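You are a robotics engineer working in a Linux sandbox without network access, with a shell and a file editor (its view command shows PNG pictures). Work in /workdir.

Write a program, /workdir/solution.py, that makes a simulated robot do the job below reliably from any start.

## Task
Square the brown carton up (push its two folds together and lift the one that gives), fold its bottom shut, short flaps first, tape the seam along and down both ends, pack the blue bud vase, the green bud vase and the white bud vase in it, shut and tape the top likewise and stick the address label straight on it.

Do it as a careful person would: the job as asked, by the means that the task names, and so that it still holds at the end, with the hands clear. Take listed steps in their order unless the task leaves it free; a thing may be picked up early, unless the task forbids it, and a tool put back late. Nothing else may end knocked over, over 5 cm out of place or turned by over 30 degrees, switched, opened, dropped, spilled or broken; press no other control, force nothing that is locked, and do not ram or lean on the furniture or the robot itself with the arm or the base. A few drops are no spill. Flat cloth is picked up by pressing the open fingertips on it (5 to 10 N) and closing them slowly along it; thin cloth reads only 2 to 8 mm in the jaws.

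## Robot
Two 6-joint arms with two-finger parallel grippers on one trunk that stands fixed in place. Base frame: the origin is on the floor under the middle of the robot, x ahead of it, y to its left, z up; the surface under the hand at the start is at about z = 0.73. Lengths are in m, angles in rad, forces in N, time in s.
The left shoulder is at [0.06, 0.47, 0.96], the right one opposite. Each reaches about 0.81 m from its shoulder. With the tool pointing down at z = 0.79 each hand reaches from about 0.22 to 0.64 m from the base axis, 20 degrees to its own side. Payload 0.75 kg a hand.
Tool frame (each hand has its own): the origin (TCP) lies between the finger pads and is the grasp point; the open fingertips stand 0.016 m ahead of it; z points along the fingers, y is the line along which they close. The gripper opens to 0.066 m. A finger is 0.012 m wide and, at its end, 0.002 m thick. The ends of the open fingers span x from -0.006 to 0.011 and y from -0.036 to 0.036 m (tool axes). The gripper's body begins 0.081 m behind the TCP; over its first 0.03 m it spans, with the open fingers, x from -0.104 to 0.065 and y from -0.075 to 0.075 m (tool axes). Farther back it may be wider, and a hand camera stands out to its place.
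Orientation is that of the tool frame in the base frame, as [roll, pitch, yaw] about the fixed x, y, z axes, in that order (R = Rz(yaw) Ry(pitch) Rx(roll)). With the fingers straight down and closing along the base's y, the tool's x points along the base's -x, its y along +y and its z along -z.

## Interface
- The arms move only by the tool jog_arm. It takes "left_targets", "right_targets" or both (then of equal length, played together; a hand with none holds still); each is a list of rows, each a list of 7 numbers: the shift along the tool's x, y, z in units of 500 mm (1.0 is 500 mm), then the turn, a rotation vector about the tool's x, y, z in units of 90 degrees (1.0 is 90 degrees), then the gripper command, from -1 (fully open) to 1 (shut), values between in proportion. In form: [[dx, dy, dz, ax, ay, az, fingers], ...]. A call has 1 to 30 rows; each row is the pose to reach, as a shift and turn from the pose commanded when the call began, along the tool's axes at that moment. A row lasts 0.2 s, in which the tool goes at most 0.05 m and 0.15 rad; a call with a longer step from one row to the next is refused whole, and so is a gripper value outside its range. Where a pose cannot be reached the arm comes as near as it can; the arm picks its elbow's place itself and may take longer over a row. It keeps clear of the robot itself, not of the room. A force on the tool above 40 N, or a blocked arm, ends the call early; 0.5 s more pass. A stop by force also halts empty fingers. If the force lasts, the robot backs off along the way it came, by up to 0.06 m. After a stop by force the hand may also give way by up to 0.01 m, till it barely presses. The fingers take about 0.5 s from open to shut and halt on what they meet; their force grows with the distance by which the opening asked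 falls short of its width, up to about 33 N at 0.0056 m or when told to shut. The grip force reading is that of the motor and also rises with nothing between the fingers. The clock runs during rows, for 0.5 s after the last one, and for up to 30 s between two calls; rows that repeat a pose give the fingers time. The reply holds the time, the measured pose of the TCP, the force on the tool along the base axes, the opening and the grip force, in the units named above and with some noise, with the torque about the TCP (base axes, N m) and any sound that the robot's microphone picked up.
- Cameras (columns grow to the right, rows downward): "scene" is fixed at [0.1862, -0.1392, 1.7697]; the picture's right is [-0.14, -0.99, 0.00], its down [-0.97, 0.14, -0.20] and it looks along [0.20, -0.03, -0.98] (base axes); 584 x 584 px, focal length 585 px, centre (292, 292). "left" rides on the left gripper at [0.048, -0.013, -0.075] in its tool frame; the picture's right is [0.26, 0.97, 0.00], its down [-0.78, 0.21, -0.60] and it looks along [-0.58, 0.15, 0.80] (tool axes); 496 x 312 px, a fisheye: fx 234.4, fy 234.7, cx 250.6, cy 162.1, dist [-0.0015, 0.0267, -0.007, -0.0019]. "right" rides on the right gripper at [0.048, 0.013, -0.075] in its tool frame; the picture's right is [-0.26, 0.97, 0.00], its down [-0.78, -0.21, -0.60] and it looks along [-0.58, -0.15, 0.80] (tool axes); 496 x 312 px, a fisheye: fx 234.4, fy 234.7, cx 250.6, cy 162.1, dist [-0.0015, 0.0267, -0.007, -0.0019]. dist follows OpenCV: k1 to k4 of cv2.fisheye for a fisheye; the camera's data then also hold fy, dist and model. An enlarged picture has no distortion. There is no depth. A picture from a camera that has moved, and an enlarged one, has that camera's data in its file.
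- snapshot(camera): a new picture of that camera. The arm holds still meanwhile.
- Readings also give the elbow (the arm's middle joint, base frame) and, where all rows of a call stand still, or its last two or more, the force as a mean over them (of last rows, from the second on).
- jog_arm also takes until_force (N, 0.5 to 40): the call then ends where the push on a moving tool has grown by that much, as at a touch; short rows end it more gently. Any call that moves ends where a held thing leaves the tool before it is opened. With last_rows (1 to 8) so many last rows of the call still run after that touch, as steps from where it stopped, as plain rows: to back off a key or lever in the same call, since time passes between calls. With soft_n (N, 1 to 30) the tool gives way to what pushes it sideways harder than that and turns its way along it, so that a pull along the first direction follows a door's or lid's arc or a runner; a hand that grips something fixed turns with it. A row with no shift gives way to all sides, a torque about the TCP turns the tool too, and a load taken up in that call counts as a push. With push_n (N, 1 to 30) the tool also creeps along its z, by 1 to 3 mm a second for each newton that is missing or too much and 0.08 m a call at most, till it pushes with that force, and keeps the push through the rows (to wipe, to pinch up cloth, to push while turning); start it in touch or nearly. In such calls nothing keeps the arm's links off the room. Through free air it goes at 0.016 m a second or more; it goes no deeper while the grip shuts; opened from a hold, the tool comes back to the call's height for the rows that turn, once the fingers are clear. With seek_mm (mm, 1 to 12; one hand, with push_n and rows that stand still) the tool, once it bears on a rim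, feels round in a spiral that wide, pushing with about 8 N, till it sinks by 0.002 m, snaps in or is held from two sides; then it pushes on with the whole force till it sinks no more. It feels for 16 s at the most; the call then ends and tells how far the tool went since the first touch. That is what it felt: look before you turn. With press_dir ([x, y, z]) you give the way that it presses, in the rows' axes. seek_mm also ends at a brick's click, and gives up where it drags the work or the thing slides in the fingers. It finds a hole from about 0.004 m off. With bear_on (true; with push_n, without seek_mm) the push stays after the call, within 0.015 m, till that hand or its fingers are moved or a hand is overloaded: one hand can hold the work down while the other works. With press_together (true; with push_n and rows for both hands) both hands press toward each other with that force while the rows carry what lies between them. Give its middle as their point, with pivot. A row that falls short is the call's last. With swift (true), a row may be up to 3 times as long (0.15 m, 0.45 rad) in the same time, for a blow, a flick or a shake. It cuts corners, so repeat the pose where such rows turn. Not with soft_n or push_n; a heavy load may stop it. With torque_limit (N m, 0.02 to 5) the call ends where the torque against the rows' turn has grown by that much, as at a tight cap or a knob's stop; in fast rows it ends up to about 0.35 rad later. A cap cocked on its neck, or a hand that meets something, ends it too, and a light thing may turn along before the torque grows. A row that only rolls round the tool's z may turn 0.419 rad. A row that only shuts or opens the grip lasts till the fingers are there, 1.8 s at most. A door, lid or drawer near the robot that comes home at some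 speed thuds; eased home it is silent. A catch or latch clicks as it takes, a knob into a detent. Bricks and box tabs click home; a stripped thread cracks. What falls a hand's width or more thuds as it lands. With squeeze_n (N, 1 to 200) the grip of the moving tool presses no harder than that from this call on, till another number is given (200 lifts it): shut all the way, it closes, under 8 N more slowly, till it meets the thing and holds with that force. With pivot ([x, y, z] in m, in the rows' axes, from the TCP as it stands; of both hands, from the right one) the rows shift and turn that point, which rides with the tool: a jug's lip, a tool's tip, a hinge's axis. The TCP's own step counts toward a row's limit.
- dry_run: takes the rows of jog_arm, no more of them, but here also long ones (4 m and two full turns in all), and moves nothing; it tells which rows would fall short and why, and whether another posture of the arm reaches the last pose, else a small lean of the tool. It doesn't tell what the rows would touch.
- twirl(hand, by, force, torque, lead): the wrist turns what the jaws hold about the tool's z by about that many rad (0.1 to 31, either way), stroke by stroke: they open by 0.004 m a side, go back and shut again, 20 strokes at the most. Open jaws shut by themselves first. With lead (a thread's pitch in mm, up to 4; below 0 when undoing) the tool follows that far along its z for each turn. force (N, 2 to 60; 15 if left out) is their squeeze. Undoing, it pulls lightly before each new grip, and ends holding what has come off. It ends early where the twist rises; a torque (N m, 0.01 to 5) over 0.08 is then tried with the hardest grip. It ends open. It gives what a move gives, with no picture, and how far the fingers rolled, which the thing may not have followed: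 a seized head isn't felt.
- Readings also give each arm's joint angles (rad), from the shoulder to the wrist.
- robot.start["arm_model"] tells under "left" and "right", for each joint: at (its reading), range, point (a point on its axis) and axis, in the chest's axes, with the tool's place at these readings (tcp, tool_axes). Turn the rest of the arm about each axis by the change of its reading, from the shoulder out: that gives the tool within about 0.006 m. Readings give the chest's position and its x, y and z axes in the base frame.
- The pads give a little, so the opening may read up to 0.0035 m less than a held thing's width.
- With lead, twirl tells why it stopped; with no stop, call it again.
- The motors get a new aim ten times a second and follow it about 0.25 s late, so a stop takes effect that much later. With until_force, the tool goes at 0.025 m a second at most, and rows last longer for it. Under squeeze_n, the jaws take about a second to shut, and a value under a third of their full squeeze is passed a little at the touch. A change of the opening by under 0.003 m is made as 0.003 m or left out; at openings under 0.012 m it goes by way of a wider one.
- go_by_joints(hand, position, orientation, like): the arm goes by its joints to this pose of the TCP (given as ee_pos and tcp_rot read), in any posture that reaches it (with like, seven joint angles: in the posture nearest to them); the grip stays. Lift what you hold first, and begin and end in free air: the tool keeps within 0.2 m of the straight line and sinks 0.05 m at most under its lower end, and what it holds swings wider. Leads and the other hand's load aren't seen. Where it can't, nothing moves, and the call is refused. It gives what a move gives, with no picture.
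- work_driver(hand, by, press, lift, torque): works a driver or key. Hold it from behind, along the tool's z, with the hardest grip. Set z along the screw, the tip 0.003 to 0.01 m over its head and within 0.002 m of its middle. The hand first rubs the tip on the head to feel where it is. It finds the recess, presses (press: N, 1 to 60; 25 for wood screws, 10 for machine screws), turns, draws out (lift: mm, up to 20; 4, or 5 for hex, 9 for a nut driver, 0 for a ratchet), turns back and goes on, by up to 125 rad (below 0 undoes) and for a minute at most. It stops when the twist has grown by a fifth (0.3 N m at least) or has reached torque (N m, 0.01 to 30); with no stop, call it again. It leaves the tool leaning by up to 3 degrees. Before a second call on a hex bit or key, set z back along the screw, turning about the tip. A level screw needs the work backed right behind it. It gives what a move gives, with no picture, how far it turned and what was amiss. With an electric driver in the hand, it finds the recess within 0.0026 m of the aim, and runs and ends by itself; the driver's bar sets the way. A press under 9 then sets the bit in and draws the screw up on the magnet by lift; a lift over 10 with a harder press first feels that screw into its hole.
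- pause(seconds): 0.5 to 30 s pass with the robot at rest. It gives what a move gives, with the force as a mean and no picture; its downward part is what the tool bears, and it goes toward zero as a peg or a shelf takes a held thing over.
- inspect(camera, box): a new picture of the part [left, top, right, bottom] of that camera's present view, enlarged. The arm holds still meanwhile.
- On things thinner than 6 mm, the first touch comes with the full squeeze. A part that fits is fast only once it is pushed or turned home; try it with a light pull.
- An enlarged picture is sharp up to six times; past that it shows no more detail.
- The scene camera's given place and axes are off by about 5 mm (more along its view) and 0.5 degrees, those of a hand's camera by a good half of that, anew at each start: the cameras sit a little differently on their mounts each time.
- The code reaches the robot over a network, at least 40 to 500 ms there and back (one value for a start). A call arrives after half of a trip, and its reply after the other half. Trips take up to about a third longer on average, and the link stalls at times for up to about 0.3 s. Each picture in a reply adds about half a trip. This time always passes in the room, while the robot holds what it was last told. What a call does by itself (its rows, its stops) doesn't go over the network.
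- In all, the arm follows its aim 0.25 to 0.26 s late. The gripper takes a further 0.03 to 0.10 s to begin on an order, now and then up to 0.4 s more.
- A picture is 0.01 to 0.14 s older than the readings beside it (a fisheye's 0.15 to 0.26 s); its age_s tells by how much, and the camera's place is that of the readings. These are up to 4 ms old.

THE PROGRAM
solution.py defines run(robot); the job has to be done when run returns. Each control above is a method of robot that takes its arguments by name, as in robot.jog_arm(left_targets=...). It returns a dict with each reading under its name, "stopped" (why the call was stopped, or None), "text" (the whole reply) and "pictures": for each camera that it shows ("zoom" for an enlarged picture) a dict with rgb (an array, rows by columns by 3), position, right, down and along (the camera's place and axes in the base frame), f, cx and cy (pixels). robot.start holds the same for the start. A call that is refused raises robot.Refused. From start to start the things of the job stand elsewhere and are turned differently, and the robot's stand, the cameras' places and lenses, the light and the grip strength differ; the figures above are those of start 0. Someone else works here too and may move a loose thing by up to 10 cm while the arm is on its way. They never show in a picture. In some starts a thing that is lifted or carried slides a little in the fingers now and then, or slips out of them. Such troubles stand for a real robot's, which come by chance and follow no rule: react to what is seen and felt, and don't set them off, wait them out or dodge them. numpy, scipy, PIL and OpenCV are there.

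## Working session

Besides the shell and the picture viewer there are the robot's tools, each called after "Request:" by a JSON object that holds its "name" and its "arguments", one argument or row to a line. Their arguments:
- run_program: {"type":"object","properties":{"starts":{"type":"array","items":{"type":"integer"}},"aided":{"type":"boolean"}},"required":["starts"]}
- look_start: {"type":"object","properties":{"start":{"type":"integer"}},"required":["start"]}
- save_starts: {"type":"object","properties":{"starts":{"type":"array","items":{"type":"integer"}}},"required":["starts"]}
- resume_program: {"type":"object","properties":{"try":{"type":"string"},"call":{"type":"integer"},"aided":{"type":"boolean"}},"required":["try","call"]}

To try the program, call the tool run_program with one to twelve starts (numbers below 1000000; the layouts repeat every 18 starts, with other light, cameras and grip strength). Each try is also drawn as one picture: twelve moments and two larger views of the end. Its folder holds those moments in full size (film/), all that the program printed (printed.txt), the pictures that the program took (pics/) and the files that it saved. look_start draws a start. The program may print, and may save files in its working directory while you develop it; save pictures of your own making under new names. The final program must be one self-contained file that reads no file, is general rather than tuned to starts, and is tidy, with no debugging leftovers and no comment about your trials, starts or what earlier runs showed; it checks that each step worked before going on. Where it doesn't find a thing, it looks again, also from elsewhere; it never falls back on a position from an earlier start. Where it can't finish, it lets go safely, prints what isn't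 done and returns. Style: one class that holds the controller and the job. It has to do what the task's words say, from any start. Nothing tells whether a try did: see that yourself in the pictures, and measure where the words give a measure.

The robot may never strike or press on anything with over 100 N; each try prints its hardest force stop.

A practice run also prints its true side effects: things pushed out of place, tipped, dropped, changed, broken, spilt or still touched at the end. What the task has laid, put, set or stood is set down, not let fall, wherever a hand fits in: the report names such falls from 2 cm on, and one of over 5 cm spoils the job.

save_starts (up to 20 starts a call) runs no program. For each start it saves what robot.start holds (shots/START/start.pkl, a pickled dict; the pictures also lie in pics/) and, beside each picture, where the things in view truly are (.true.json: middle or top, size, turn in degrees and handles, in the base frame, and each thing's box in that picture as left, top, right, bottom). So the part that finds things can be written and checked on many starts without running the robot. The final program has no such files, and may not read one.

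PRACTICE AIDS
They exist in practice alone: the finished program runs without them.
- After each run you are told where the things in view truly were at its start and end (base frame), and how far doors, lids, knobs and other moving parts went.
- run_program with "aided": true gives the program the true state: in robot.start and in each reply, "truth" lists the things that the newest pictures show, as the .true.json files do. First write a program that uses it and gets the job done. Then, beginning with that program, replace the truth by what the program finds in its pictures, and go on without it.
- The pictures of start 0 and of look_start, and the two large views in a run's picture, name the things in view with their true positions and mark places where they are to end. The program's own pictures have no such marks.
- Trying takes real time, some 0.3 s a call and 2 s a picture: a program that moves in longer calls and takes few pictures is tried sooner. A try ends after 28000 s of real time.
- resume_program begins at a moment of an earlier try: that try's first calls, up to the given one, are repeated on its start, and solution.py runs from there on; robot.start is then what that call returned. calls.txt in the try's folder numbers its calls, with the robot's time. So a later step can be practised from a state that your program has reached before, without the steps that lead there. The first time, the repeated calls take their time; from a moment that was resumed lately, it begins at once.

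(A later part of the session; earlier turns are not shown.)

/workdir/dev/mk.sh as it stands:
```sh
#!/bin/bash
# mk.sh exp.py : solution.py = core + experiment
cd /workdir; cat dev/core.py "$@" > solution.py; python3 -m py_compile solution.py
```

```bash
cd /workdir/src; cat 7_find.py 8_stages.py
```

```text
    # ------------------------------------------------------------ finding things

    def find_flat(self, guess=(0.42, -0.22, -np.pi / 2), reach=0.28):
        """Place of the flat carton, and the scene view that shows it."""
        self.scene = self.snapshot('scene')
        place, score = seek(self.true(self.scene), 'brown', flat_shape, guess, reach, np.arange(-90, 90, 4) * DEG, 0.006)
        view = self.zoom([*place[:2], TABLE], 0.24)
        place, share, _ = refine(self.true(view), 'brown', flat_shape, place, [0.02, 0.02, 0.1])
        if score < 0.2 or share < 0.4:
            raise Trouble('the flat carton was not found')
        return place, view

    def measure_flat(self, count):
        """Finds the flat carton and calibrates the arms and cameras on it. Gives its place."""
        self.park()
        place, view = self.find_flat()
        for _ in range(3):
            views, first = [view], place
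            for side in SIDES:
                views += self.tour(side, [*place[:2], TABLE], 0.34, count)
                self.park(side)
            place, view = self.find_flat(first, 0.14)
            if norm(place[:2] - first[:2]) < 0.003 and abs(place[2] - first[2]) < DEG:
                break
        else:
            raise Trouble('the flat carton does not keep still')
        traced = [(view, len(self.places), trace_flat(*self.true(view), place)) for view in views]
        self.sightings += [sighting for sighting in traced if sighting[2] is not None]
        if min(sum(view['camera'] == side for view, _, _ in self.sightings) for side in SIDES) < 3:
            raise Trouble('the hands did not see enough of the flat carton')
        self.errors, self.places = calibrate(self.sightings, self.places + [place], self.errors)
        return self.places[-1]

    def search(self, what, side, centre, distance, fit):
        """Looks at a region with the scene camera and with a hand from one place after another, till the fit succeeds."""
        views = [self.zoom(centre, 0.25)]
        for view in self.tour(side, centre, distance, 4, (60, 72, 85)):
            views.append(view)
            found = fit(self.true(*views))
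            if found is not None:
                return found
        raise Trouble(what + ' was not found')

    def ground(self, points):
        """Height of what a vase would stand on at these points."""
        over_board = block_distance(board_blocks(self.board)[0], points * [1, 1, 0] + BOARD_TOP * Z) < 0.001
        return np.where(over_board, BOARD_TOP, TABLE)

    def fit_vase(self, views, colour, centre, reach):
        foot, score = seek_vase(views, colour, centre, reach, self.ground)
        foot, share, _ = refine(views, colour, vase_shape, foot, [0.01, 0.01, 0.0003], (0.006, 0.003))
        return foot if score > 0.45 and share > 0.25 else None

    def note_vase(self, colour, foot):
        self.vases[colour], self.blocks[colour] = foot, vase_blocks(foot)

    def find_vases(self, colours):
        """Finds the board and the vases that are still to be packed."""
        def fit(views):
            board, score = seek(views, 'wood', board_shape, [0.38, 0.08, 0], 0.22, np.arange(0, 180, 5) * DEG)
            self.board, share, _ = refine(views, 'wood', board_shape, board, [0.02, 0.02, 0.1])
            feet = [self.fit_vase(views, colour, np.array([*board[:2], BOARD_TOP]), 0.2) for colour in colours]
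            return feet if score > 0.2 and share > 0.4 and all(foot is not None for foot in feet) else None

        for colour, foot in zip(colours, self.search('a vase', 'left', [0.38, 0.08, BOARD_TOP], 0.32, fit)):
            self.note_vase(colour, foot)
        self.blocks['board'] = board_blocks(self.board)

    def find_label(self):
        def fit(views):
            feeder, _ = seek(views, 'navy', feeder_shape, [0.55, 0.05, 0], 0.25, np.arange(-45, 45, 6) * DEG, 0.005)
            label, score = seek(views, 'paper', label_shape, feeder * [1, 1, 0], 0.045, np.arange(-60, 61, 4) * DEG, 0.003)
            label, share, _ = refine(views, 'paper', label_shape, label, [0.02, 0.02, 0.1], (0.006, 0.003))
            return label if score > 0.18 and share > 0.4 else None

        guess = (0.53, 0.06) if self.label is None else self.label[:2]
        self.label = self.search('the label', 'left', [*guess, LABEL_Z], 0.28, fit)
        self.blocks['feeder'] = feeder_blocks(self.label)

    def find_gun(self):
        def fit(views):
            gun, score = seek(views, 'red', gun_shape, [0.56, -0.62, 0], 0.22, np.arange(-60, 61, 4) * DEG)
            gun, share, hits = refine(views, 'red', gun_shape, gun, [0.02, 0.02, 0.1])
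            return gun if score > 0.2 and share > 0.55 and hits > 40 else None

        self.gun = self.search('the tape gun', 'right', [0.42, -0.58, GUN_Z], 0.36, fit)
        self.blocks['gun'] = gun_blocks(self.gun)

    def note_carton(self, solids, place):
        self.blocks['carton'] = carton_blocks(solids, level(*place[:2], TABLE, place[2]))

    def find_tube(self, guess):
        """Place and skew of the opened carton as it lies, from the scene camera and the right hand."""
        views = [self.zoom([*guess[:2], 0.8], 0.24), *self.tour('right', [*guess[:2], 0.79], 0.36, 2, (35, 50))]
        fits = []
        for skew in np.array([90, 65, 40, 15, 2]) * DEG:
            start = [*(guess[:2] + HALF_W * np.cos(skew) * toward(guess[2])[:2]), guess[2], skew]
            start, _ = seek(self.true(views[0]), 'brown', tube_shape, start, 0.06, np.arange(-20, 21, 4) * DEG, 0.005)
            fits.append(refine(self.true(*views), 'brown', tube_shape, start, [0.02, 0.02, 0.1, 0.3], (0.02, 0.012, 0.006, 0.003)))
            if fits[-1][1] > 0.7:
                break
        tube, share, _ = max(fits, key=lambda fit: fit[1])
        if share < 0.4:
            raise Trouble('the carton was not found after squaring')
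        self.note_carton(tube_shape(tube), tube)
        return tube

    def note_box(self, place, short, long):
        """Notes where the carton is expected to stand, square, with its short and long flaps at these angles."""
        self.box = np.array([*place[:3], np.pi / 2, *np.array([short, long, short, long]) * DEG])
        self.note_carton(box_shape(self.box, self.upright), self.box)

    def fit_box(self, views, guess, reaches=(0.015, 0.008, 0.004, 0.003)):
        spread = [0.02, 0.02, 0.1, 0.05] + [0.15] * 4
        return refine(views, 'brown', lambda p: box_shape(p, self.upright), guess, spread, reaches)[:2]

    def find_box(self):
        """Measures the standing carton near where it is expected, from the scene camera and both hands."""
        self.park()
        centre = standing(self.box, self.upright)[:3, 3] + 0.03 * Z
        views = [self.zoom(centre, 0.25)]
        guess, _ = seek(self.true(*views), 'brown', lambda p: box_shape(p, self.upright), self.box, 0.12, np.arange(-40, 41, 4) * DEG)
        self.note_carton(box_shape(guess, self.upright), guess)
        for side in SIDES:
            views += self.tour(side, standing(guess, self.upright)[:3, 3], 0.36, 1, (40, 50, 60))
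            self.park(side)
        box, share = self.fit_box(self.true(*views), guess)
        self.note('box', box[:2], box[2:] / DEG, share)
        if share < 0.5:
            raise Trouble('the standing carton was not found')
        self.box = box
        self.note_carton(box_shape(box, self.upright), box)

    def box_is_at(self, box):
        now, share = self.fit_box(self.true(self.zoom(standing(box, self.upright)[:3, 3], 0.22)), box, (0.015, 0.006))
        self.note('still', (now - box)[:2] * 1000, (now - box)[2:] / DEG, share)
        return share > 0.45 and norm(now[:2] - box[:2]) < 0.006 and abs(now[2] - box[2]) < 3 * DEG

    # ------------------------------------------------------------ squaring the carton

    def survey(self):
        self.flat = self.measure_flat(6)
        self.find_vases(COLOURS)
        self.find_label()
        self.park('left')
        self.find_gun()
        self.note_carton(flat_shape(self.flat), self.flat)
        self.blocks.pop('unknown', None)
        self.edge = min(np.vstack(flat_shape(self.flat) + board_shape(self.board))[:, 0].min(), 0.295)

    def make_room(self):
        """Where the vases crowd the carton, slides their board a little to the left."""
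        sides = [(toward(self.board[2] + k * np.pi / 2), BOARD_HALF[k % 2]) for k in range(4)]
        way, half = max(sides, key=lambda side: side[0][1])
        stand = self.obstacles(('carton', 'board', *COLOURS))
        slid = [(shifted(T, way * BOARD_SLIDE), size) for name in ('board', *COLOURS) for T, size in self.blocks[name]]
        margin = plan_squaring(self.flat, self.obstacles(['carton']))[1]
        if margin > 0.018 or spare(board_shape(self.board)[0] + way * BOARD_SLIDE, stand) < 0.005:
            return
        if plan_squaring(self.flat, stand + slid)[1] < margin + 0.003:
            return

        def pusher(travel, height):
            return tip_at([*self.board[:2], TABLE + height] + way * (travel - half), tool(bearing(way), 58), -0.001)

        self.reach('right', [pusher(-0.02, 0.08), pusher(BOARD_SLIDE, 0)], WIDE)
        self.settle(0.015, right=pusher(-0.015, 0.03))
        self.settle(0.01, right=pusher(-0.01, 0.009))
        self.glide(0.005, right=[pusher(0, 0.009), (pusher(BOARD_SLIDE, 0.009), 2 * way)])
        self.glide(0.01, right=[pusher(BOARD_SLIDE - 0.01, 0.012), pusher(0, 0.1)])
        self.park('right')
        self.find_vases(COLOURS)
        self.park('left')

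    def flat_is_at(self, place):
        view = self.true(self.zoom([*place[:2], TABLE], 0.24))
        now, share, _ = refine(view, 'brown', flat_shape, place, [0.02, 0.02, 0.1], (0.02, 0.01, 0.004))
        return share > 0.5 and norm(now[:2] - place[:2]) < 0.005 and abs(now[2] - place[2]) < 2 * DEG

    def drag_flat(self):
        """Slides the flat carton to where both hands have room to square it."""
        for _ in range(4):
            blocks = self.obstacles(['carton'])
            site, margin = plan_squaring(self.flat, blocks)
            if min(squaring_margins(self.flat, self.flat, blocks)) > min(margin - 0.004, 0.02):
                return
            self.reach('right', [dragging(self.flat, 0.07), dragging(site, 0)], WIDE)
            self.settle(0.015, right=dragging(self.flat, 0.035))
            if self.flat_is_at(self.flat):
                self.settle(0.01, right=dragging(self.flat, 0.02))
                self.glide(0.004, right=[dragging(self.flat, 0.0095), (dragging(self.flat, 0.0095), -6 * Z)])
                self.glide(0.008, right=[(dragging(p, 0.0095), -6 * Z) for p in np.linspace(self.flat, site, 12)])
                self.glide(0.01, right=[dragging(site, 0.0095), dragging(site, 0.06)])
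            self.blocks['carton'] += carton_blocks(flat_shape(site), level(*site[:2], TABLE, site[2]))
            self.flat = self.measure_flat(3)
            self.note_carton(flat_shape(self.flat), self.flat)
        raise Trouble('the flat carton could not be brought within reach')

    def open_carton(self):
        """Pushes the two folds together, lifts the right one and bends the carton past square, since it springs back."""
        G, blocks = floor_frame(self.flat), self.obstacles(['carton'])
        roll = max((-90, 90), key=lambda each: backstop_leeway(G, each, blocks))
        left, right = G, G

        def hands(stop, lift):
            return dict(left=left @ backstop(roll, *stop), right=right @ lifter(*lift))

        def arc(*span):
            return dict(left=carry(left, [holding(roll, a) for a in np.linspace(*span)]),
                        right=carry(right, [(raising(a), raising_push(a)) for a in np.linspace(*span)]))

        def tips():
            return tip_of(self.at('left'), 0.002), tip_of(self.at('right'), 0.002, -WIDE / 2)

        self.reach('left', [G @ backstop(roll, -0.112, 0.1), G @ backstop(roll, -0.1, 0)], 0)
        self.reach('right', [G @ T for T in [lifter(0.242, 0.1)] + OPENING_POSES], WIDE)
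        self.settle(0.015, **hands((-0.112, 0.04), (0.242, 0.04)))
        if not self.flat_is_at(self.flat):
            raise Trouble('the flat carton has been moved')
        self.settle(0.015, **hands((-0.112, 0.015), (0.242, 0.015)))
        self.glide(0.005, **hands((-0.112, -0.004), (0.242, -0.004)))
        left, right = (level(*G[:2, 3], tip[2], self.flat[2]) for tip in tips())
        self.settle(0.01, **hands((-0.115, 0.03), (0.255, 0.03)))
        self.settle(0.005, **hands((-0.113, 0.015), (0.25, 0.02)))
        self.settle(0.004, **hands((-0.109, 0.0035), (0.24, 0.0105)))
        self.glide(0.004, **hands((-0.1015, 0.002), (0.2285, 0.0095)))
        self.note('touch', apply(inverse(left), tips()[0]), apply(inverse(right), tips()[1]))
        self.glide(0.004, **arc(2, 2, 1))
        self.glide(0.006, **arc(4, 36, 9))
        self.note('36', apply(inverse(left), tips()[0]), apply(inverse(right), tips()[1]), norm(np.subtract(*tips())))
        if abs(norm(np.subtract(*tips())) - 0.315) > 0.009:
            self.glide(0.006, **arc(32, 2, 6))
            self.glide(0.01, **hands((-0.112, 0.004), (0.242, 0.01)))
            self.glide(**hands((-0.112, 0.1), (0.242, 0.1)))
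            raise Trouble('the fold did not give')
        self.glide(0.01, **arc(42, 90, 11))
        self.glide(right=carry(right, [(T, raising_push(90)) for T in (raising(90, 87), bending(90))]))
        self.glide(0.02, left=[left @ backstop(roll, *spot) for spot in ((-0.113, 0.035, 46), (-0.13, 0.11, 50), (-0.26, 0.17))])
        self.glide(0.01, right=carry(right, [(bending(a), raising_push(a)) for a in range(95, 136, 5)]))
        self.wait(25)
        self.glide(0.01, right=[(right @ bending(a), -Z * (a - 85) / 6) for a in range(130, 89, -5)] + [right @ bending(90, 0.05)])
        guess = np.array([*G[:2, 3], self.flat[2], np.pi / 2])
        self.note_carton(tube_shape(guess), guess)
        self.park('left')
        self.tube = self.find_tube(guess)

    def stand_carton(self, site):
        """Takes the lying carton by its upper bottom flap and stands it on its top flaps."""
        hinge = apply(lying(*self.tube), [HALF_W * np.cos(self.tube[3]), HALF_W * np.sin(self.tube[3]) + CARD / 2, LONG_H])
        heading, turned = self.tube[2] + np.pi / 2, site[2] - np.pi / 2
        back, end = 0.05 * toward(heading), apply(standing(site, False), [0, -HALF_W - CARD / 2, LONG_H - 0.0005])
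        way = [pinching([*hinge[:2], 0.965], heading, 70), pinching([*end[:2], 0.965], turned, 97), pinching(end, turned, 95)]
        self.reach('right', [pinching(hinge - back + 0.06 * Z, heading, 30), pinching(hinge, heading, 30)] + way, WIDE)
        self.settle(right=pinching(hinge - back - 0.008 * Z, heading, 30))
        self.glide(0.012, right=[pinching(hinge - 0.008 * Z, heading, 30), pinching(hinge, heading, 30)])
        self.fingers('right', 0)
        self.note('pinch', self.opening['right'])
        self.glide(0.02, right=way)
        self.fingers('right', 0.033)
        self.glide(right=pinching(end + 0.09 * Z, turned, 85))
        self.note_box(site, 0, 0)

    # ------------------------------------------------------------ shutting the flaps

    def bring(self, waypoints, opening=0):
        """Brings both hands to the start of their ways in the carton's frame, coming from above. Gives that frame."""
        frame = standing(self.box, self.upright)
        for side, way in waypoints.items():
            self.reach(side, carry(frame, [raised(way[0], 0.06)] + way), opening)
        self.settle(0.02, **{side: carry(frame, [raised(way[0], 0.03)]) for side, way in waypoints.items()})
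        if not self.box_is_at(self.box):
            raise Trouble('the carton has been moved')
        self.settle(0.01, **{side: carry(frame, [split(way[0])[0]]) for side, way in waypoints.items()})
        return frame

    def both(self, frame, step, waypoint, *spans):
        """Glides both hands through a waypoint function's values for each of the arguments in spans."""
        self.glide(step, **{side: carry(frame, [waypoint(side, *np.atleast_1d(each)) for each in spans]) for side in SIDES})

    def lift_off(self, *sides, height=0.07):
        self.glide(**{side: shifted(self.goal(side), height * Z) for side in sides or SIDES})

    def spread_flaps(self):
        """Bends the long flaps outward, since the short ones cannot pass them where they lean in."""
        leans = {'left': self.box[4 + BACK] / DEG, 'right': self.box[4 + FRONT] / DEG}
        frame = self.bring({side: [spreading(side, leans[side] + 18), spreading(side, -28)] for side in SIDES}, STRADDLE)
        self.glide(0.006, **{side: carry(frame, [spreading(side, leans[side])]) for side in SIDES})
        self.both(frame, 0.006, spreading, -14, -28); self.rep('spread'); self.see('spread')
        self.wait(6)
        self.both(frame, 0.008, spreading, -14, 9)
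        self.lift_off()
        self.note_box(self.box, 0, -7)

    def fold_short_flaps(self):
        """Folds both short flaps in together, then bends each far down, so that it springs back only to level."""
        frame = self.bring({side: WORK_POSES[side][side == 'left'] for side in SIDES})
        self.both(frame, 0.008, folding_short, *np.linspace(0, 103, 12)); self.rep('short'); self.see('short')
        self.wait(4)
        self.glide(0.01, right=carry(frame, [folding_short('right', a)[0] for a in (85, 70, 55, 40)]))
        for flap in (FAR, NEAR):
            self.glide(grips={'right': TUCK}, right=carry(frame, [tucking(flap, 0.07, -0.055)]))
            self.settle(0.01, right=carry(frame, [tucking(flap, 0.069, -0.035)])); self.see('over')
            self.glide(0.006, right=carry(frame, [tucking(flap, 0.066, 0, 3), tucking(flap, 0.066, 0.035, 7)])); self.rep('tuck'); self.see('tuck')
            self.wait(20)
            self.glide(0.006, {'right': 0.056}, right=carry(frame, [tucking(flap, 0.053, 0.012, 2, 0.056)]))
            self.glide(0.015, right=carry(frame, [tucking(flap, 0.052, -0.05, 0, 0.056)]))
            if flap == FAR:
                self.glide(0.01, left=carry(frame, [folding_short('left', a)[0] for a in (85, 70, 55, 40)]))
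                self.glide(left=shifted(self.goal('left'), frame[:3, :3] @ [0.1, -0.03, 0.05])); self.see('released')
        self.lift_off('right')
        self.note_box(self.box, 88, -5)

    def fold_long_flaps(self):
        """Folds both long flaps in together and leaves the left hand holding them down."""
        start = min(self.box[4 + FRONT], self.box[4 + BACK], 0) / DEG
        frame = self.bring({side: [folding_long(side, start, 0.015), folding_long(side, 90)] for side in SIDES})
        self.both(frame, 0.008, folding_long, *np.linspace(start, 90, 11)); self.rep('long'); self.see('long')
        self.wait(6)
        self.glide(left=carry(frame, [holding_down(0, 0, 8), holding_down(0, -10, 8)]))
        self.glide(0.004, {'left': TWO_TIPS}, left=carry(frame, [holding_down(TWO_TIPS, -10, 8)]))
        self.glide(left=carry(frame, [holding_down(TWO_TIPS, 0, 10)])); self.rep('two'); self.see('two')
        self.glide(left=carry(frame, [holding_down(TWO_TIPS, 0, 18)]), right=carry(frame, [folding_long('right', 90)[0]]))
        self.glide(right=shifted(self.goal('right'), frame[:3, :3] @ [0, 0.05, 0.07])); self.rep('held'); self.see('held')
        self.note_box(self.box, 90, 90)

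    # ------------------------------------------------------------ taping

    def hold_gun(self, grasp):
        self.grasp, within = grasp, inverse(grasp)
        self.load['right'], self.carried['right'] = (0.4, apply(within, [-0.11, 0.04, 0])), apply(within, GUN_POINTS)

    def gun_way(self, place, grasp):
        """Postures from above the lying gun down to its handle. The hand may come a little askew, for its wrist's sake."""
        ways = []
        for skew in np.array([0, 4, -4, 8, -8]) * DEG:
            T = level(*place[:2], GUN_Z, place[2]) @ grasp
            T[:3, :3] = spin(2, skew) @ T[:3, :3]
            qs = easiest('right', [raised(T, height) for height in (0.12, 0.08, 0.04, 0)])
            ways += [] if qs is None else [(min(ease(qs), 0.1) - 0.2 * abs(skew), qs)]
        if not ways:
            raise Trouble('the tape gun is out of reach')
        return max(ways, key=lambda way: way[0])[1]

    def take_gun(self):
        qs = self.gun_way(self.gun, GUN_GRASP)
        high, _, near, down = forward('right', qs)
        self.travel('right', qs[0], 0.053); self.note('gun q', qs[0], qs[-1])
        self.settle(0.02, right=near)
        self.snapshot('right')
        self.settle(0.01, right=down)
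        self.fingers('right', 0)
        self.note('handle', self.opening['right'])
        self.hold_gun(GUN_GRASP)
        del self.blocks['gun']
        self.glide(0.012, right=high)
        self.snapshot('right')

    def put_gun(self):
        qs = self.gun_way(self.gun, self.grasp)
        high, _, near, down = forward('right', qs)
        self.travel('right', qs[0])
        self.settle(0.02, right=near)
        self.glide(0.005, right=down)
        self.load['right'], self.carried['right'] = NO_LOAD, np.zeros((0, 3))
        self.glide(right=down)
        self.fingers('right', 0.053)
        self.glide(right=high)
        self.blocks['gun'] = gun_blocks(self.gun)

    def tape_seam(self):
        """Runs the gun up the far wall, along the seam and down the near wall, while the left hand holds the carton."""
        frame = standing(self.box, self.upright)
        self.reach('right', carry(frame, [gun_at(-0.13, 0.05, 100, 0.06) @ self.grasp] + taping('stick', self.grasp)))
        self.snapshot('right'); self.see('gun', half=0.3); self.grasp_from_truth()
        self.settle(0.02, right=carry(frame, [gun_at(-0.14, 0.0, 108) @ self.grasp, gun_at(-0.13, -0.03, 108) @ self.grasp]))
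        self.glide(0.005, right=carry(frame, taping('stick', self.grasp))); self.snapshot('right'); self.see('stuck'); self.grasp_from_truth()
        self.glide(0.008, right=carry(frame, taping('far half', self.grasp))); self.snapshot('right'); self.see('half'); self.grasp_from_truth()
        self.glide(left=carry(frame, [holding_down(TWO_TIPS, 0, 0, gap=0.02)]))
        self.glide(0.01, {'left': 0.02}, left=carry(frame, [holding_down(0.02, 0, 0, -0.057, 0.02)]))
        self.glide(0.008, left=carry(frame, [holding_down(0.02, 0, force, -0.057) for force in (0, 14)])); self.rep('aside'); self.see('aside')
        self.glide(0.006, right=carry(frame, taping('near half', self.grasp))); self.snapshot('right'); self.see('down'); self.grasp_from_truth()
        self.glide(0.012, right=carry(frame, taping('tear', self.grasp)))
        self.glide(left=carry(frame, [holding_down(0.02, 0, 0, -0.057, 0.02), holding_down(0.02, 0, 0, -0.15, 0.08)]))
        self.glide(right=carry(frame, [gun_at(0.12, 0.06, 70, 0.03) @ self.grasp])); self.see('taped')

    def note(self, *what):
        print('  ', *what)
```

```bash
cd /workdir/src; cat 3_vision.py 4_calibration.py dev.py x/flaps.py mk.sh
```

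```text
# ---------------------------------------------------------------- pictures

def project(view, points):
    d = points - view['position']
    x, y, z = d @ view['right'], d @ view['down'], d @ view['along']
    if view.get('model') == 'fisheye':
        r = np.hypot(x, y) + 1e-12
        angle = np.arctan2(r, z)
        scale = angle * np.polyval([*view['dist'][::-1], 1], np.minimum(angle, 1.3) ** 2) / r
    else:
        scale = 1 / np.maximum(z, 1e-3)
    return np.stack([view['cx'] + view['f'] * x * scale, view['cy'] + view.get('fy', view['f']) * y * scale], axis=-1)


def moved(view, T):
    """The view with its camera carried along by the motion T."""
    axes = {name: T[:3, :3] @ view[name] for name in ('right', 'down', 'along')}
    return dict(view, position=apply(T, view['position']), **axes)


def sample(image, pixels):
    """Values of a one-channel image at these pixels; NaN outside it."""
    flat = np.asarray(pixels, np.float32).reshape(-1, 2) - 0.5
    padded = np.resize(flat, (len(flat) // 1000 + 1, 1000, 2))
    values = cv2.remap(image, padded, None, cv2.INTER_LINEAR, borderMode=cv2.BORDER_CONSTANT, borderValue=np.nan)
    return values.ravel()[:len(flat)].reshape(np.shape(pixels)[:-1])


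def table_colour(view):
    """The colour that the bare table has in a camera, scaled to a mean of one; None where it shows too little of it."""
    pixels = project(view, grid(np.linspace(0.3, 0.6, 30), np.linspace(-0.7, 0.15, 70), [TABLE]))
    colours = np.stack([sample(view['rgb'][..., k].astype(np.float32), pixels) for k in range(3)], axis=1) + 4
    colours = colours[np.isfinite(colours[:, 0]) & (colours.max(axis=1) < 255) & (colours.min(axis=1) > 60)]
    if len(colours) < 100:
        return None
    colours = colours[colours[:, 2] > 0.85 * np.percentile(colours[:, 2], 95)]
    return np.median(colours / colours.mean(axis=1, keepdims=True), axis=0)


def tint_maps(rgb, white):
    """For each colour of the job, how much of it each pixel has, from 0 to 1; NaN on the dark grey robot."""
    image = (cv2.GaussianBlur(rgb.astype(np.float32), (0, 0), 0.7) + 4) / white.astype(np.float32)
    r, g, b = np.log(image).transpose(2, 0, 1)
    light = image.mean(axis=2) / np.percentile(image.mean(axis=2), 92)
    grey = (light < 0.45) & (r - b < 0.13) & (np.abs(g - r) < 0.25) & (b - g < 0.35)
    robot = cv2.dilate(cv2.morphologyEx(grey.astype(np.uint8), cv2.MORPH_OPEN, np.ones((3, 3))), np.ones((5, 5))) > 0
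    maps = {'brown': (r - b) / 0.34, 'wood': (r - b) / 0.17, 'red': (r - g - 0.45) / 0.45, 'tape': (r - b - 0.5) / 0.35,
            'blue': (b - r - 0.15) / 0.5, 'green': (g - r - 0.08) / 0.25}
    maps = {name: np.where(robot & (name in ('brown', 'wood')), np.nan, np.clip(value, 0, 1)).astype(np.float32)
            for name, value in maps.items()}
    maps['wood'] -= np.clip((r - b - 0.24) / 0.08, 0, 1)
    plain = np.clip(1 - (np.abs(r - b + 0.1) - 0.12) / 0.22, 0, 1) * np.clip((0.25 - g + r) / 0.15, 0, 1)
    maps['white'] = (plain * np.clip((light - 0.25) / 0.2, 0, 1)).astype(np.float32)
    maps['navy'] = (np.clip((b - r - 0.1) / 0.12, 0, 1) * np.clip((0.6 - light) / 0.2, 0, 1)).astype(np.float32)
    maps['paper'] = (plain * np.clip((light - 0.15) / 0.7, 0, 1)).astype(np.float32)
    return maps


def rim(view, solid):
    """Indices of a convex solid's corners along its outline in a view."""
    rays = solid - view['position']
    axis = unit(rays.mean(axis=0))
    across = unit(np.cross(axis, view['down']))
    plane = rays @ np.array([across, np.cross(axis, across)]).T / np.maximum(rays @ axis, 1e-3)[:, None]
    return cv2.convexHull((1000 * plane).astype(np.float32), returnPoints=False).ravel()


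def outline(view, solids, spacing):
    """Spots on the joint outline of solids: weights on their corners, pixels and outward normals."""
    corners, first = np.vstack(solids), 0
    cover = np.zeros((2 * view['rgb'].shape[0], 2 * view['rgb'].shape[1]), np.uint8)
    weights, pixels, normals = [], [], []
    for solid in solids:
        ring = rim(view, solid) + first
        ends, first = np.roll(ring, -1), first + len(solid)
        lengths = norm(corners[ends] - corners[ring])
        counts = np.ceil(lengths / spacing).astype(int)
        edge = np.repeat(np.arange(len(ring)), counts)
        part = np.concatenate([(np.arange(n) + 0.5) / n for n in counts])
        spots = np.zeros((len(edge), len(corners)))
        spots[np.arange(len(edge)), ring[edge]], spots[np.arange(len(edge)), ends[edge]] = 1 - part, part
        at = project(view, spots @ corners)
        tangent = unit(project(view, spots @ corners + 0.01 * (corners[ends] - corners[ring])[edge]) - at)
        normal = tangent[:, ::-1] * [1, -1]
        normal *= np.sign(np.sum((at - at.mean(axis=0)) * normal))
        hull = cv2.convexHull(np.clip(2 * np.vstack([at, project(view, corners[ring])]), -4e3, 4e3).astype(np.int32))
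        cv2.fillConvexPoly(cover, hull, 1)
        long = lengths[edge] > min(0.005, lengths.max() / 2)
        weights, pixels, normals = weights + [spots[long]], pixels + [at[long]], normals + [normal[long]]
    weights, pixels, normals = np.vstack(weights), np.vstack(pixels), np.vstack(normals)
    cover = cover.astype(np.float32)
    bare = (sample(cover, 2 * (pixels + 1.5 * normals)) < 0.5) & (sample(cover, 2 * (pixels + 4 * normals)) < 0.5)
    return weights[bare], pixels[bare], normals[bare]


def find_edges(view, tint, solids, reach, spacing=0.008):
    """Where the tint really ends, within reach (m) of each outline spot; also the share of spots in view that found it."""
    weights, pixels, normals = outline(view, solids, spacing)
    span = np.clip(reach * view['f'] / norm(np.vstack(solids).mean(axis=0) - view['position']), 2, 40)
    steps = np.arange(-span, span + 0.1, 0.25)
    line = pixels[:, None] + steps[None, :, None] * normals[:, None]
    image, side = view['maps'][tint], 1.5 * normals[:, None]
    drop = sample(image, line - side) - sample(image, line + side)
    seen = np.isfinite(drop[:, len(steps) // 2])
    drop = np.nan_to_num(drop)
    best = (drop * (1 - 0.4 * np.abs(steps) / span)).argmax(axis=1)
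    near = drop * (np.abs(steps - steps[best][:, None]) <= 2)
    peak = np.maximum(near - 0.6 * near.max(axis=1, keepdims=True), 0) + 1e-9
    found = pixels + (peak @ steps / peak.sum(axis=1))[:, None] * normals
    good = seen & (near.max(axis=1) > 0.3)
    return {'weights': weights[good], 'pixels': found[good], 'normals': normals[good], 'seen': int(seen.sum())}


def edge_errors(view, corners, edges):
    """How far (mm) the outline lies from the edges found."""
    points = edges['weights'] @ corners
    pixels = np.sum((project(view, points) - edges['pixels']) * edges['normals'], axis=1)
    return pixels * norm(points - view['position']) * 1000 / view['f']


def refine(views, tint, shape, guess, spread, reaches=(0.012, 0.006, 0.003)):
    """Fits a shape's numbers to its outline in the views. Gives them, the share of the outline that fits and its spots."""
    guess, spread = np.asarray(guess, float), np.asarray(spread, float)
    p = guess
    for reach in reaches:
        edges = [find_edges(view, tint, shape(p), reach) for view in views]

        def errors(numbers):
            corners = np.vstack(shape(numbers))
            return np.concatenate([edge_errors(view, corners, found) for view, found in zip(views, edges)]
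                                  + [3 * (numbers - guess) / spread])

        fit = least_squares(errors, p, x_scale=spread, loss='cauchy', f_scale=250 * reach, max_nfev=10)
        p = fit.x
    hits = int(np.sum(np.abs(fit.fun[:-len(p)]) < 2))
    return p, hits / max(1, sum(found['seen'] for found in edges)), hits


def seek(views, tint, shape, guess, reach, turns, cell=0.004):
    """Tries a shape at every place within reach of a guess (x, y, yaw, ...) and every turn; gives the best and its score."""
    guess = np.asarray(guess, float)
    corners = np.vstack(shape(guess))
    height, band = corners[:, 2].mean(), max(3, round(0.02 / cell)) | 1
    half = int((1.5 * norm(corners[:, :2] - guess[:2]).max() + 0.03) / cell)
    slack = int(reach / cell)
    axis = np.arange(-half - slack, half + slack + 1) * cell
    plane = np.stack(np.broadcast_arrays(guess[0] + axis, guess[1] + axis[:, None], height), axis=-1)
    images = [np.nan_to_num(2 * sample(view['maps'][tint], project(view, plane)) - 1) for view in views]
    best = (-np.inf, guess)
    for turn in turns:
        p = guess + turn * (np.arange(len(guess)) == 2)
        score, solids = 0, shape(p)
        for view, image in zip(views, images):
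            inside = np.zeros((2 * half + 1, 2 * half + 1), np.uint8)
            for solid in solids:
                rays = solid - view['position']
                hit = view['position'] + rays * ((height - view['position'][2]) / np.minimum(rays[:, 2:], -0.02))
                cv2.fillConvexPoly(inside, cv2.convexHull(np.round((hit[:, :2] - guess[:2]) / cell + half).astype(np.int32)), 1)
            kernel = np.ones((band, band))
            core, around = inside.astype(np.float32), (cv2.dilate(inside, kernel) - inside).astype(np.float32)
            core -= 0.7 * cv2.erode(inside, kernel)
            score = score + cv2.matchTemplate(image, core / core.sum() - around / max(around.sum(), 1), cv2.TM_CCORR) / 2
        _, top, _, spot = cv2.minMaxLoc(score / len(views))
        if top > best[0]:
            p[:2] += (np.array(spot) - slack) * cell
            best = (top, p)
    return best[1], best[0]


def seek_vase(views, colour, centre, reach, height, cell=0.003):
    """Tries a vase at every place within reach: glaze must show above and the brown sleeve round it. Gives foot and score."""
    axis = np.arange(-reach, reach + cell / 2, cell)
    feet = grid(centre[0] + axis, centre[1] + axis, [0])
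    feet[:, 2] = height(feet)
    glaze = np.vstack([RING[::4] * 0.017 + 0.036 * Z, RING[2::4] * 0.01 + 0.044 * Z])
    scores = []
    for view in views:
        facing = RING[RING @ unit((view['position'] - centre) * [1, 1, 0]) > -0.2]
        sleeve = np.vstack([facing * 0.026 + 0.022 * Z, facing[::2] * 0.0265 + 0.012 * Z])
        inner, outer, brown = (sample(view['maps'][tint], project(view, feet[:, None] + spots)).mean(axis=1)
                               for tint, spots in ((colour, glaze), (colour, sleeve), ('brown', sleeve)))
        scores.append((inner - outer) * (0.3 + 0.7 * brown))
    scores = np.nansum(scores, axis=0) / np.maximum(np.isfinite(scores).sum(axis=0), min(2, len(views)))
    return feet[scores.argmax()], scores.max()


# ---------------------------------------------------------------- calibration

# What may be off: the scene camera's pose; for each arm its six joint readings and its camera's mount.
ERRORS = {'scene': slice(0, 6), 'left': slice(6, 18), 'right': slice(18, 30)}
ARM_SPREAD = [1.0 * DEG] * 3 + [2.0 * DEG] * 3 + [0.002] * 3 + [0.25 * DEG] * 3
ERROR_SPREAD = np.array([0.004, 0.004, 0.01] + [0.4 * DEG] * 3 + 2 * ARM_SPREAD)
MOUNT = {side: np.array([0.048, 0.013 * SIGN[side], -0.075]) for side in SIDES}


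def corrected(view, errors):
    """A view as it was given, with its camera put where it really was."""
    camera, own = view['camera'], errors[ERRORS[view['camera']]]
    if camera == 'scene':
        at = pose(view['position'])
        return moved(view, at @ twist(own) @ inverse(at))
    true, read = (forward(camera, q) @ pose(MOUNT[camera]) for q in (view['q'] + own[:6], view['q']))
    return moved(view, true @ twist(own[6:]) @ inverse(read))


def trace_flat(view, place):
    """The outline of the flat carton in a view whose camera may be several degrees off; None if it doesn't fit."""
    spot, _ = seek([view], 'brown', flat_shape, place, 0.06, np.arange(-9, 10, 3) * DEG, 0.005)
    frame = lying(*spot, FLAT_SKEW)

    def shape(p):
        return placed(frame @ twist(p), FLAT_CARTON)

    p, share, hits = refine([view], 'brown', shape, np.zeros(6), [0.03] * 3 + [0.1] * 3, (0.016, 0.01, 0.005, 0.003))
    return find_edges(view, 'brown', shape(p), 0.003) if share > 0.5 and hits > 25 else None


def calibrate(sightings, places, errors):
    """Fits the errors and the flat carton's places to sightings (view, number of the place, edges)."""
    def misfit(numbers):
        corners = [np.vstack(flat_shape(place)) for place in numbers[30:].reshape(-1, 3)]
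        outlines = [edge_errors(corrected(view, numbers), corners[k], edges) for view, k, edges in sightings]
        damped = [np.arctan(e) * np.sqrt(25 / max(len(e), 25)) / 0.6 + 0.1 * e for e in outlines]
        return np.concatenate(damped + [numbers[:30] / ERROR_SPREAD])

    scale = np.concatenate([ERROR_SPREAD, np.tile([0.01, 0.01, 0.03], len(places))])
    numbers = np.concatenate([errors, np.ravel(places)])
    numbers = least_squares(misfit, numbers, x_scale=scale, max_nfev=25).x
    return numbers[:30], list(numbers[30:].reshape(-1, 3))




# ================================================================ development only
import pickle, time, traceback
np.set_printoptions(precision=3, suppress=True, linewidth=200)


def true_box(things):
    A, B = [], []
    side = {'left': (-0.10175, 0, 0.0445), 'right': (0.10175, 0, 0.0445), 'front': (0, 0.06675, 0.048), 'back': (0, -0.06675, 0.048)}
    for t in things:
        w = t['name'].split()
        if w[:2] != ['brown', 'carton'] or w[-1] == 'inside': continue
        x, y, h = side['front' if len(w) == 2 else w[2]]
        if w[-1] == 'flap': A.append([x, y, h if w[3] == 'top' else -h]); B.append(t['pivot'])
        else: A.append([x, y, 0]); B.append(t['centre'])
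    if len(A) < 3: return None
    A, B = np.array(A), np.array(B); R = Rotation.align_vectors(B - B.mean(0), A - A.mean(0))[0].as_matrix()
    return pose(B.mean(0) - R @ A.mean(0), R)


def true_gun(things, guess):
    g = [t for t in things if t['name'] == 'red tape gun']
    if not g: return None
    g = g[0]
    def T(v): return pose(guess[:3, 3] + v[:3], Rotation.from_rotvec(v[3:]).as_matrix() @ guess[:3, :3])
    def f(v):
        G = T(v); x = G[:3, 0]
        r = [G[:3] @ [-0.1415, 0.051, 0, 1] - g['centre'], G[:3] @ [-0.2345, 0.0335, 0, 1] - g['handles'][0], [0.1 * (np.arccos(G[2, 2]) - g['tilt'] * DEG)], 0.002 * v[3:], [0.1 * (x[1] * np.cos(g['yaw'] * DEG) - x[0] * np.sin(g['yaw'] * DEG))]]
        r.append([0.5 * (np.abs(G[2, :3]) @ [0.307, 0.125, 0.058] - g['foot_top_z'][1] + g['foot_top_z'][0])])
        return np.concatenate(r)
    return T(min((least_squares(f, np.r_[0, 0, 0, guess[:3, 1] * a]) for a in (0.01, 0.3, -0.3)), key=lambda r: r.cost).x)


class Spy:
    """Passes calls on to the robot and keeps the last reply, the truth and the time."""
    def __init__(self, robot):
        self.inner, self.start, self.Refused = robot, robot.start, robot.Refused
        self.things, self.known, self.time, self.calls, self.last = [], {}, 0, 0, robot.start
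    def __getattr__(self, name):
        def call(**k):
            try: r = getattr(self.inner, name)(**k)
            except self.Refused as e:
                print('   refused', name, str(e)[:120]); raise
            self.calls += 1; self.time = r.get('time', self.time)
            if 'left_ee_pos' in r: self.last = r
            if r.get('truth'):
                self.things = r['truth']
                for t in r['truth']: self.known[t['name']] = t
            extra = [l[:150] for l in r['text'].split('\n') if l and not l.startswith(('left', 'right', 'time', 'chest', 'stops so far', 'heard: rip'))]
            if extra and name in ('jog_arm', 'go_by_joints'): print('   >>', self.calls, extra)
            return r
        return call


class Dev(Packer):
    def __init__(self, robot, state=None):
        self.shots = []; self.tag = ''; self.log = []
        super().__init__(Spy(robot))
        if state:
            d = pickle.load(open('/workdir/runs/' + state + '.pkl', 'rb')); self.robot.calls = d.pop('calls'); self.robot.known = d.pop('known')
            d['order'] = {s: Order(*o) for s, o in d['order'].items()}
            self.__dict__.update(d)
            if 'STOOD' in globals(): self.__dict__.update(STOOD)
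    def developed(self, picture, camera):
        v = super().developed(picture, camera)
        self.shots.append(dict({k: x for k, x in v.items() if k != 'maps'}, truth=self.robot.things, tag=self.tag, errors=self.errors.copy(), white=np.median(self.whites[camera], axis=0) if self.whites[camera] else np.ones(3), qs=dict(self.q)))
        return v
    def play(self, orders, **k):
        super().play(orders, **k); self.jot(orders, 'jog')
    def send_by_joints(self, side, order):
        r = super().send_by_joints(side, order); self.jot([side], 'joints'); return r
    def jot(self, sides, how):
        r = self.robot.last
        self.log += [(s, how, self.q[s].copy(), tuple(self.order[s]), np.r_[r[s + '_force'], r[s + '_wrist_torque']], self.tag, self.load[s][0]) for s in sides]
    def mark(self, name):
        self.wait(0.5)
        d = {k: v for k, v in self.__dict__.items() if k not in ('robot', 'shots', 'sightings', 'log')}
        d['order'] = {s: tuple(o) for s, o in self.order.items()}; d['calls'] = self.robot.calls; d['known'] = self.robot.known
        d['sightings'] = [({k: x for k, x in v.items() if k not in ('maps', 'rgb')}, k, e) for v, k, e in self.sightings]
        pickle.dump(d, open(name + '.pkl', 'wb')); print('MARK', name, 'call', self.robot.calls, 't', self.robot.time)
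    def save(self):
        pickle.dump(dict(shots=self.shots, errors=self.errors, known=self.robot.known, log=self.log), open('shots.pkl', 'wb'))
    def flaps(self):
        return ' '.join(''.join(w[0] for w in t['name'].split()[2:]) + '=%.1f' % t['now'] for t in sorted(self.robot.things, key=lambda t: t['name']) if 'now' in t)
    def grasp_from_truth(self):
        G0 = self.at('right') @ inverse(self.grasp); G = true_gun(self.robot.things, G0); B = true_box(self.robot.things)
        if G is None or B is None: return print('   gun unseen')
        G = shifted(G, standing(self.box, self.upright)[:3, 3] - B[:3, 3]) if not hasattr(self, 'gauge') else shifted(G, self.gauge)
        D = inverse(G0) @ G
        print('    gun slip', np.round(rotation_vector(D[:3, :3]) / DEG, 1), np.round(D[:3, 3] * 1000), 'roller', apply(inverse(standing(self.box, self.upright)), G[:3, 3]) - LONG_H * Z, self.opening['right'], len(self.heard), self.heard[-1:])
        return G
    def rep(self, tag=''):
        r = self.robot.last
        print(' ', tag, *[f"{s[0]} {tip_of(self.at(s))} e{np.round((self.at(s) - self.goal(s))[:3, 3] * 1000).astype(int)} F{np.round(r[s + '_force']).astype(int)}" for s in SIDES])
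    def see(self, tag='', at=(0.39, -0.2, 0.82), half=0.22):
        self.tag = tag; self.zoom(np.array(at), half); B = true_box(self.robot.things)
        print(f' [{self.robot.time:.0f}] {tag}:', self.flaps(), '' if B is None else f'box {B[:3, 3]} yaw {bearing(B[:3, 0]) / DEG:.1f} z {B[:3, 2].round(2)}')
        return B


def run(robot):
    job = Dev(robot, globals().get('STATE'))
    t0 = time.time()
    try: experiment(job)
    except Exception: print(traceback.format_exc()[-900:])
    finally: job.save(); print('end', job.robot.time, 'calls', job.robot.calls, 'real %.0f' % (time.time() - t0))

STATE='076_start3/stood'
def experiment(J):
    J.spread_flaps(); J.find_box()
    J.fold_short_flaps(); J.find_box(); J.see('short')
    J.fold_long_flaps(); J.mark('held')
    J.tag='gun'; J.take_gun(); J.tape_seam(); J.put_gun(); J.park(); J.see('end',half=0.14); J.mark('taped')
#!/bin/bash
# mk.sh [dev file]: builds solution.py (final when no argument)
cd /workdir/src; cat [0-8]_*.py > lib.py
if [ -n "$1" ]; then cat lib.py dev.py "$1" > ../solution.py; else cat lib.py 9_main.py > ../solution.py; fi
python3 -m py_compile ../solution.py
```

Request:
{"name": "resume_program", "arguments": {
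  "try": "076_start3",
  "call": 159,
  "aided": true
}}

```text
start 3: the program ran to its end; ended at 265 s after 5 calls; force stops 0; side effects: none; picture: runs/077_start3/film.png
truly, at the start (base frame, m): bud vase middle [0.38, 0.05, 0.777], turned 71.0 degrees; brown carton inside top [0.447, -0.244, 0.798], turned -109.0 degrees; bud vase middle [0.356, -0.044, 0.777], turned 71.0 degrees; bud vase middle [0.447, -0.019, 0.777], turned 71.0 degrees; address label middle [0.59, 0.017, 0.805], turned -110.0 degrees; brown carton back bottom flap middle [0.368, -0.354, 0.74], turned to 0.0 degrees (shut 90.0, open 0.0); brown carton back wall middle [0.445, -0.38, 0.74], turned to 178.0 degrees (shut 90.0, open 0.0); brown carton front bottom flap middle [0.41, -0.231, 0.732], turned to 0.0 degrees (shut 90.0, open 0.0); brown carton left bottom flap middle [0.425, -0.199, 0.738], turned to 0.0 degrees (shut 90.0, open 0.0); brown carton left wall middle [0.498, -0.224, 0.738], turned to 2.0 degrees (shut 90.0, open 0.0); brown carton back top flap middle [0.522, -0.407, 0.74], turned to 0.0 degrees (shut 90.0, open 0.0); brown carton front top flap middle [0.564, -0.284, 0.732], turned to 0.0 degrees (shut 90.0, open 0.0); brown carton left top flap middle [0.571, -0.249, 0.738], turned to 0.0 degrees (shut 90.0, open 0.0); vase board middle [0.405, -0.01, 0.736], turned -109.0 degrees; red tape gun middle [0.47, -0.57, 0.759], turned -10.0 degrees
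truly, at the end (base frame, m): brown carton middle [0.359, -0.246, 0.844], turned -36.0 degrees; bud vase middle [0.393, 0.086, 0.777], turned 71.0 degrees; brown carton inside top [0.398, -0.192, 0.886], turned -36.0 degrees; bud vase middle [0.369, -0.007, 0.777], turned 71.0 degrees; bud vase middle [0.46, 0.017, 0.777], turned 71.0 degrees; address label middle [0.59, 0.017, 0.805], turned -110.0 degrees; brown carton front bottom flap middle [0.359, -0.246, 0.925], turned to -0.1 degrees (shut 90.0, open 0.0); brown carton back bottom flap middle [0.44, -0.134, 0.925], turned to -7.1 degrees (shut 90.0, open 0.0); brown carton left bottom flap middle [0.316, -0.132, 0.921], turned to -0.0 degrees (shut 90.0, open 0.0); brown carton right bottom flap middle [0.48, -0.252, 0.921], turned to 0.0 degrees (shut 90.0, open 0.0); brown carton back wall middle [0.437, -0.138, 0.844], turned to 89.8 degrees (shut 90.0, open 0.0); brown carton left wall middle [0.316, -0.132, 0.844], turned to 90.2 degrees (shut 90.0, open 0.0); brown carton right wall middle [0.48, -0.252, 0.844], turned to 90.2 degrees (shut 90.0, open 0.0); brown carton front top flap middle [0.359, -0.246, 0.763], turned to 1.1 degrees (shut 90.0, open 0.0); brown carton back top flap middle [0.437, -0.138, 0.763], turned to 0.8 degrees (shut 90.0, open 0.0); brown carton left top flap middle [0.316, -0.132, 0.767], turned to -0.0 degrees (shut 90.0, open 0.0)
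truly, parts that move: brown carton back bottom flap turns from 90 (shut) to 0 (open) degrees: 0 at the start, -21.6 to 0 on the way, -7.1 at the end; brown carton back wall turns from 90 (shut) to 0 (open) degrees: 178 at the start, 86.9 to 178 on the way, 89.8 at the end; brown carton front bottom flap turns from 90 (shut) to 0 (open) degrees: 0 at the start, -0.1 to 0.2 on the way, -0.1 at the end; brown carton left bottom flap turns from 90 (shut) to 0 (open) degrees: 0 at the start, 0 to 0 on the way, -0 at the end; brown carton left wall turns from 90 (shut) to 0 (open) degrees: 2 at the start, 2 to 93.1 on the way, 90.2 at the end; brown carton back top flap turns from 90 (shut) to 0 (open) degrees: 0 at the start, 0 to 0.8 on the way, 0.8 at the end; brown carton front top flap turns from 90 (shut) to 0 (open) degrees: 0 at the start, 0 to 1.4 on the way, 1.1 at the end; brown carton left top flap turns from 90 (shut) to 0 (open) degrees: 0 at the start, 0 to 0 on the way, -0 at the end
 experiment(job)
         ~~~~~~~~~~^^^^^
  File "solution.py", line 1620, in experiment
    J.spread_flaps(); J.find_box()
    ~~~~~~~~~~~~~~^^
  File "solution.py", line 1407, in spread_flaps
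    frame = self.bring({side: [spreading(side, leans[side] + 18), spreading(side, -28)] for side in SIDES}, STRADDLE)
  File "solution.py", line 1391, in bring
    self.settle(0.02, **{side: carry(frame, [raised(way[0], 0.03)]) for side, way in waypoints.items()})
    ~~~~~~~~~~~^^^^^^^^^^^^^^^^^^^^^^^^^^^^^^^^^^^^^^^^^^^^^^^^^^^^^^^^^^^^^^^^^^^^^^^^^^^^^^^^^^^^^^^^^
  File "solution.py", line 1000, in settle
    self.glide(step, grips, True, **paths)
    ~~~~~~~~~~^^^^^^^^^^^^^^^^^^^^^^^^^^^^
  File "solution.py", line 984, in glide
    self.play(self.in_short_rows(orders), grips)
    ~~~~~~~~~^^^^^^^^^^^^^^^^^^^^^^^^^^^^^^^^^^^
TypeError: Dev.play() takes 2 positional arguments but 3 were given

end 264.6 calls 164 real 3
```

```bash
cd /workdir/src; sed -i 's/def play(self, orders, \*\*k):/def play(self, orders, *a, **k):/; s/super().play(orders, \*\*k)/super().play(orders, *a, **k)/' dev.py; ./mk.sh x/flaps.py
```

```text
(no output)
```

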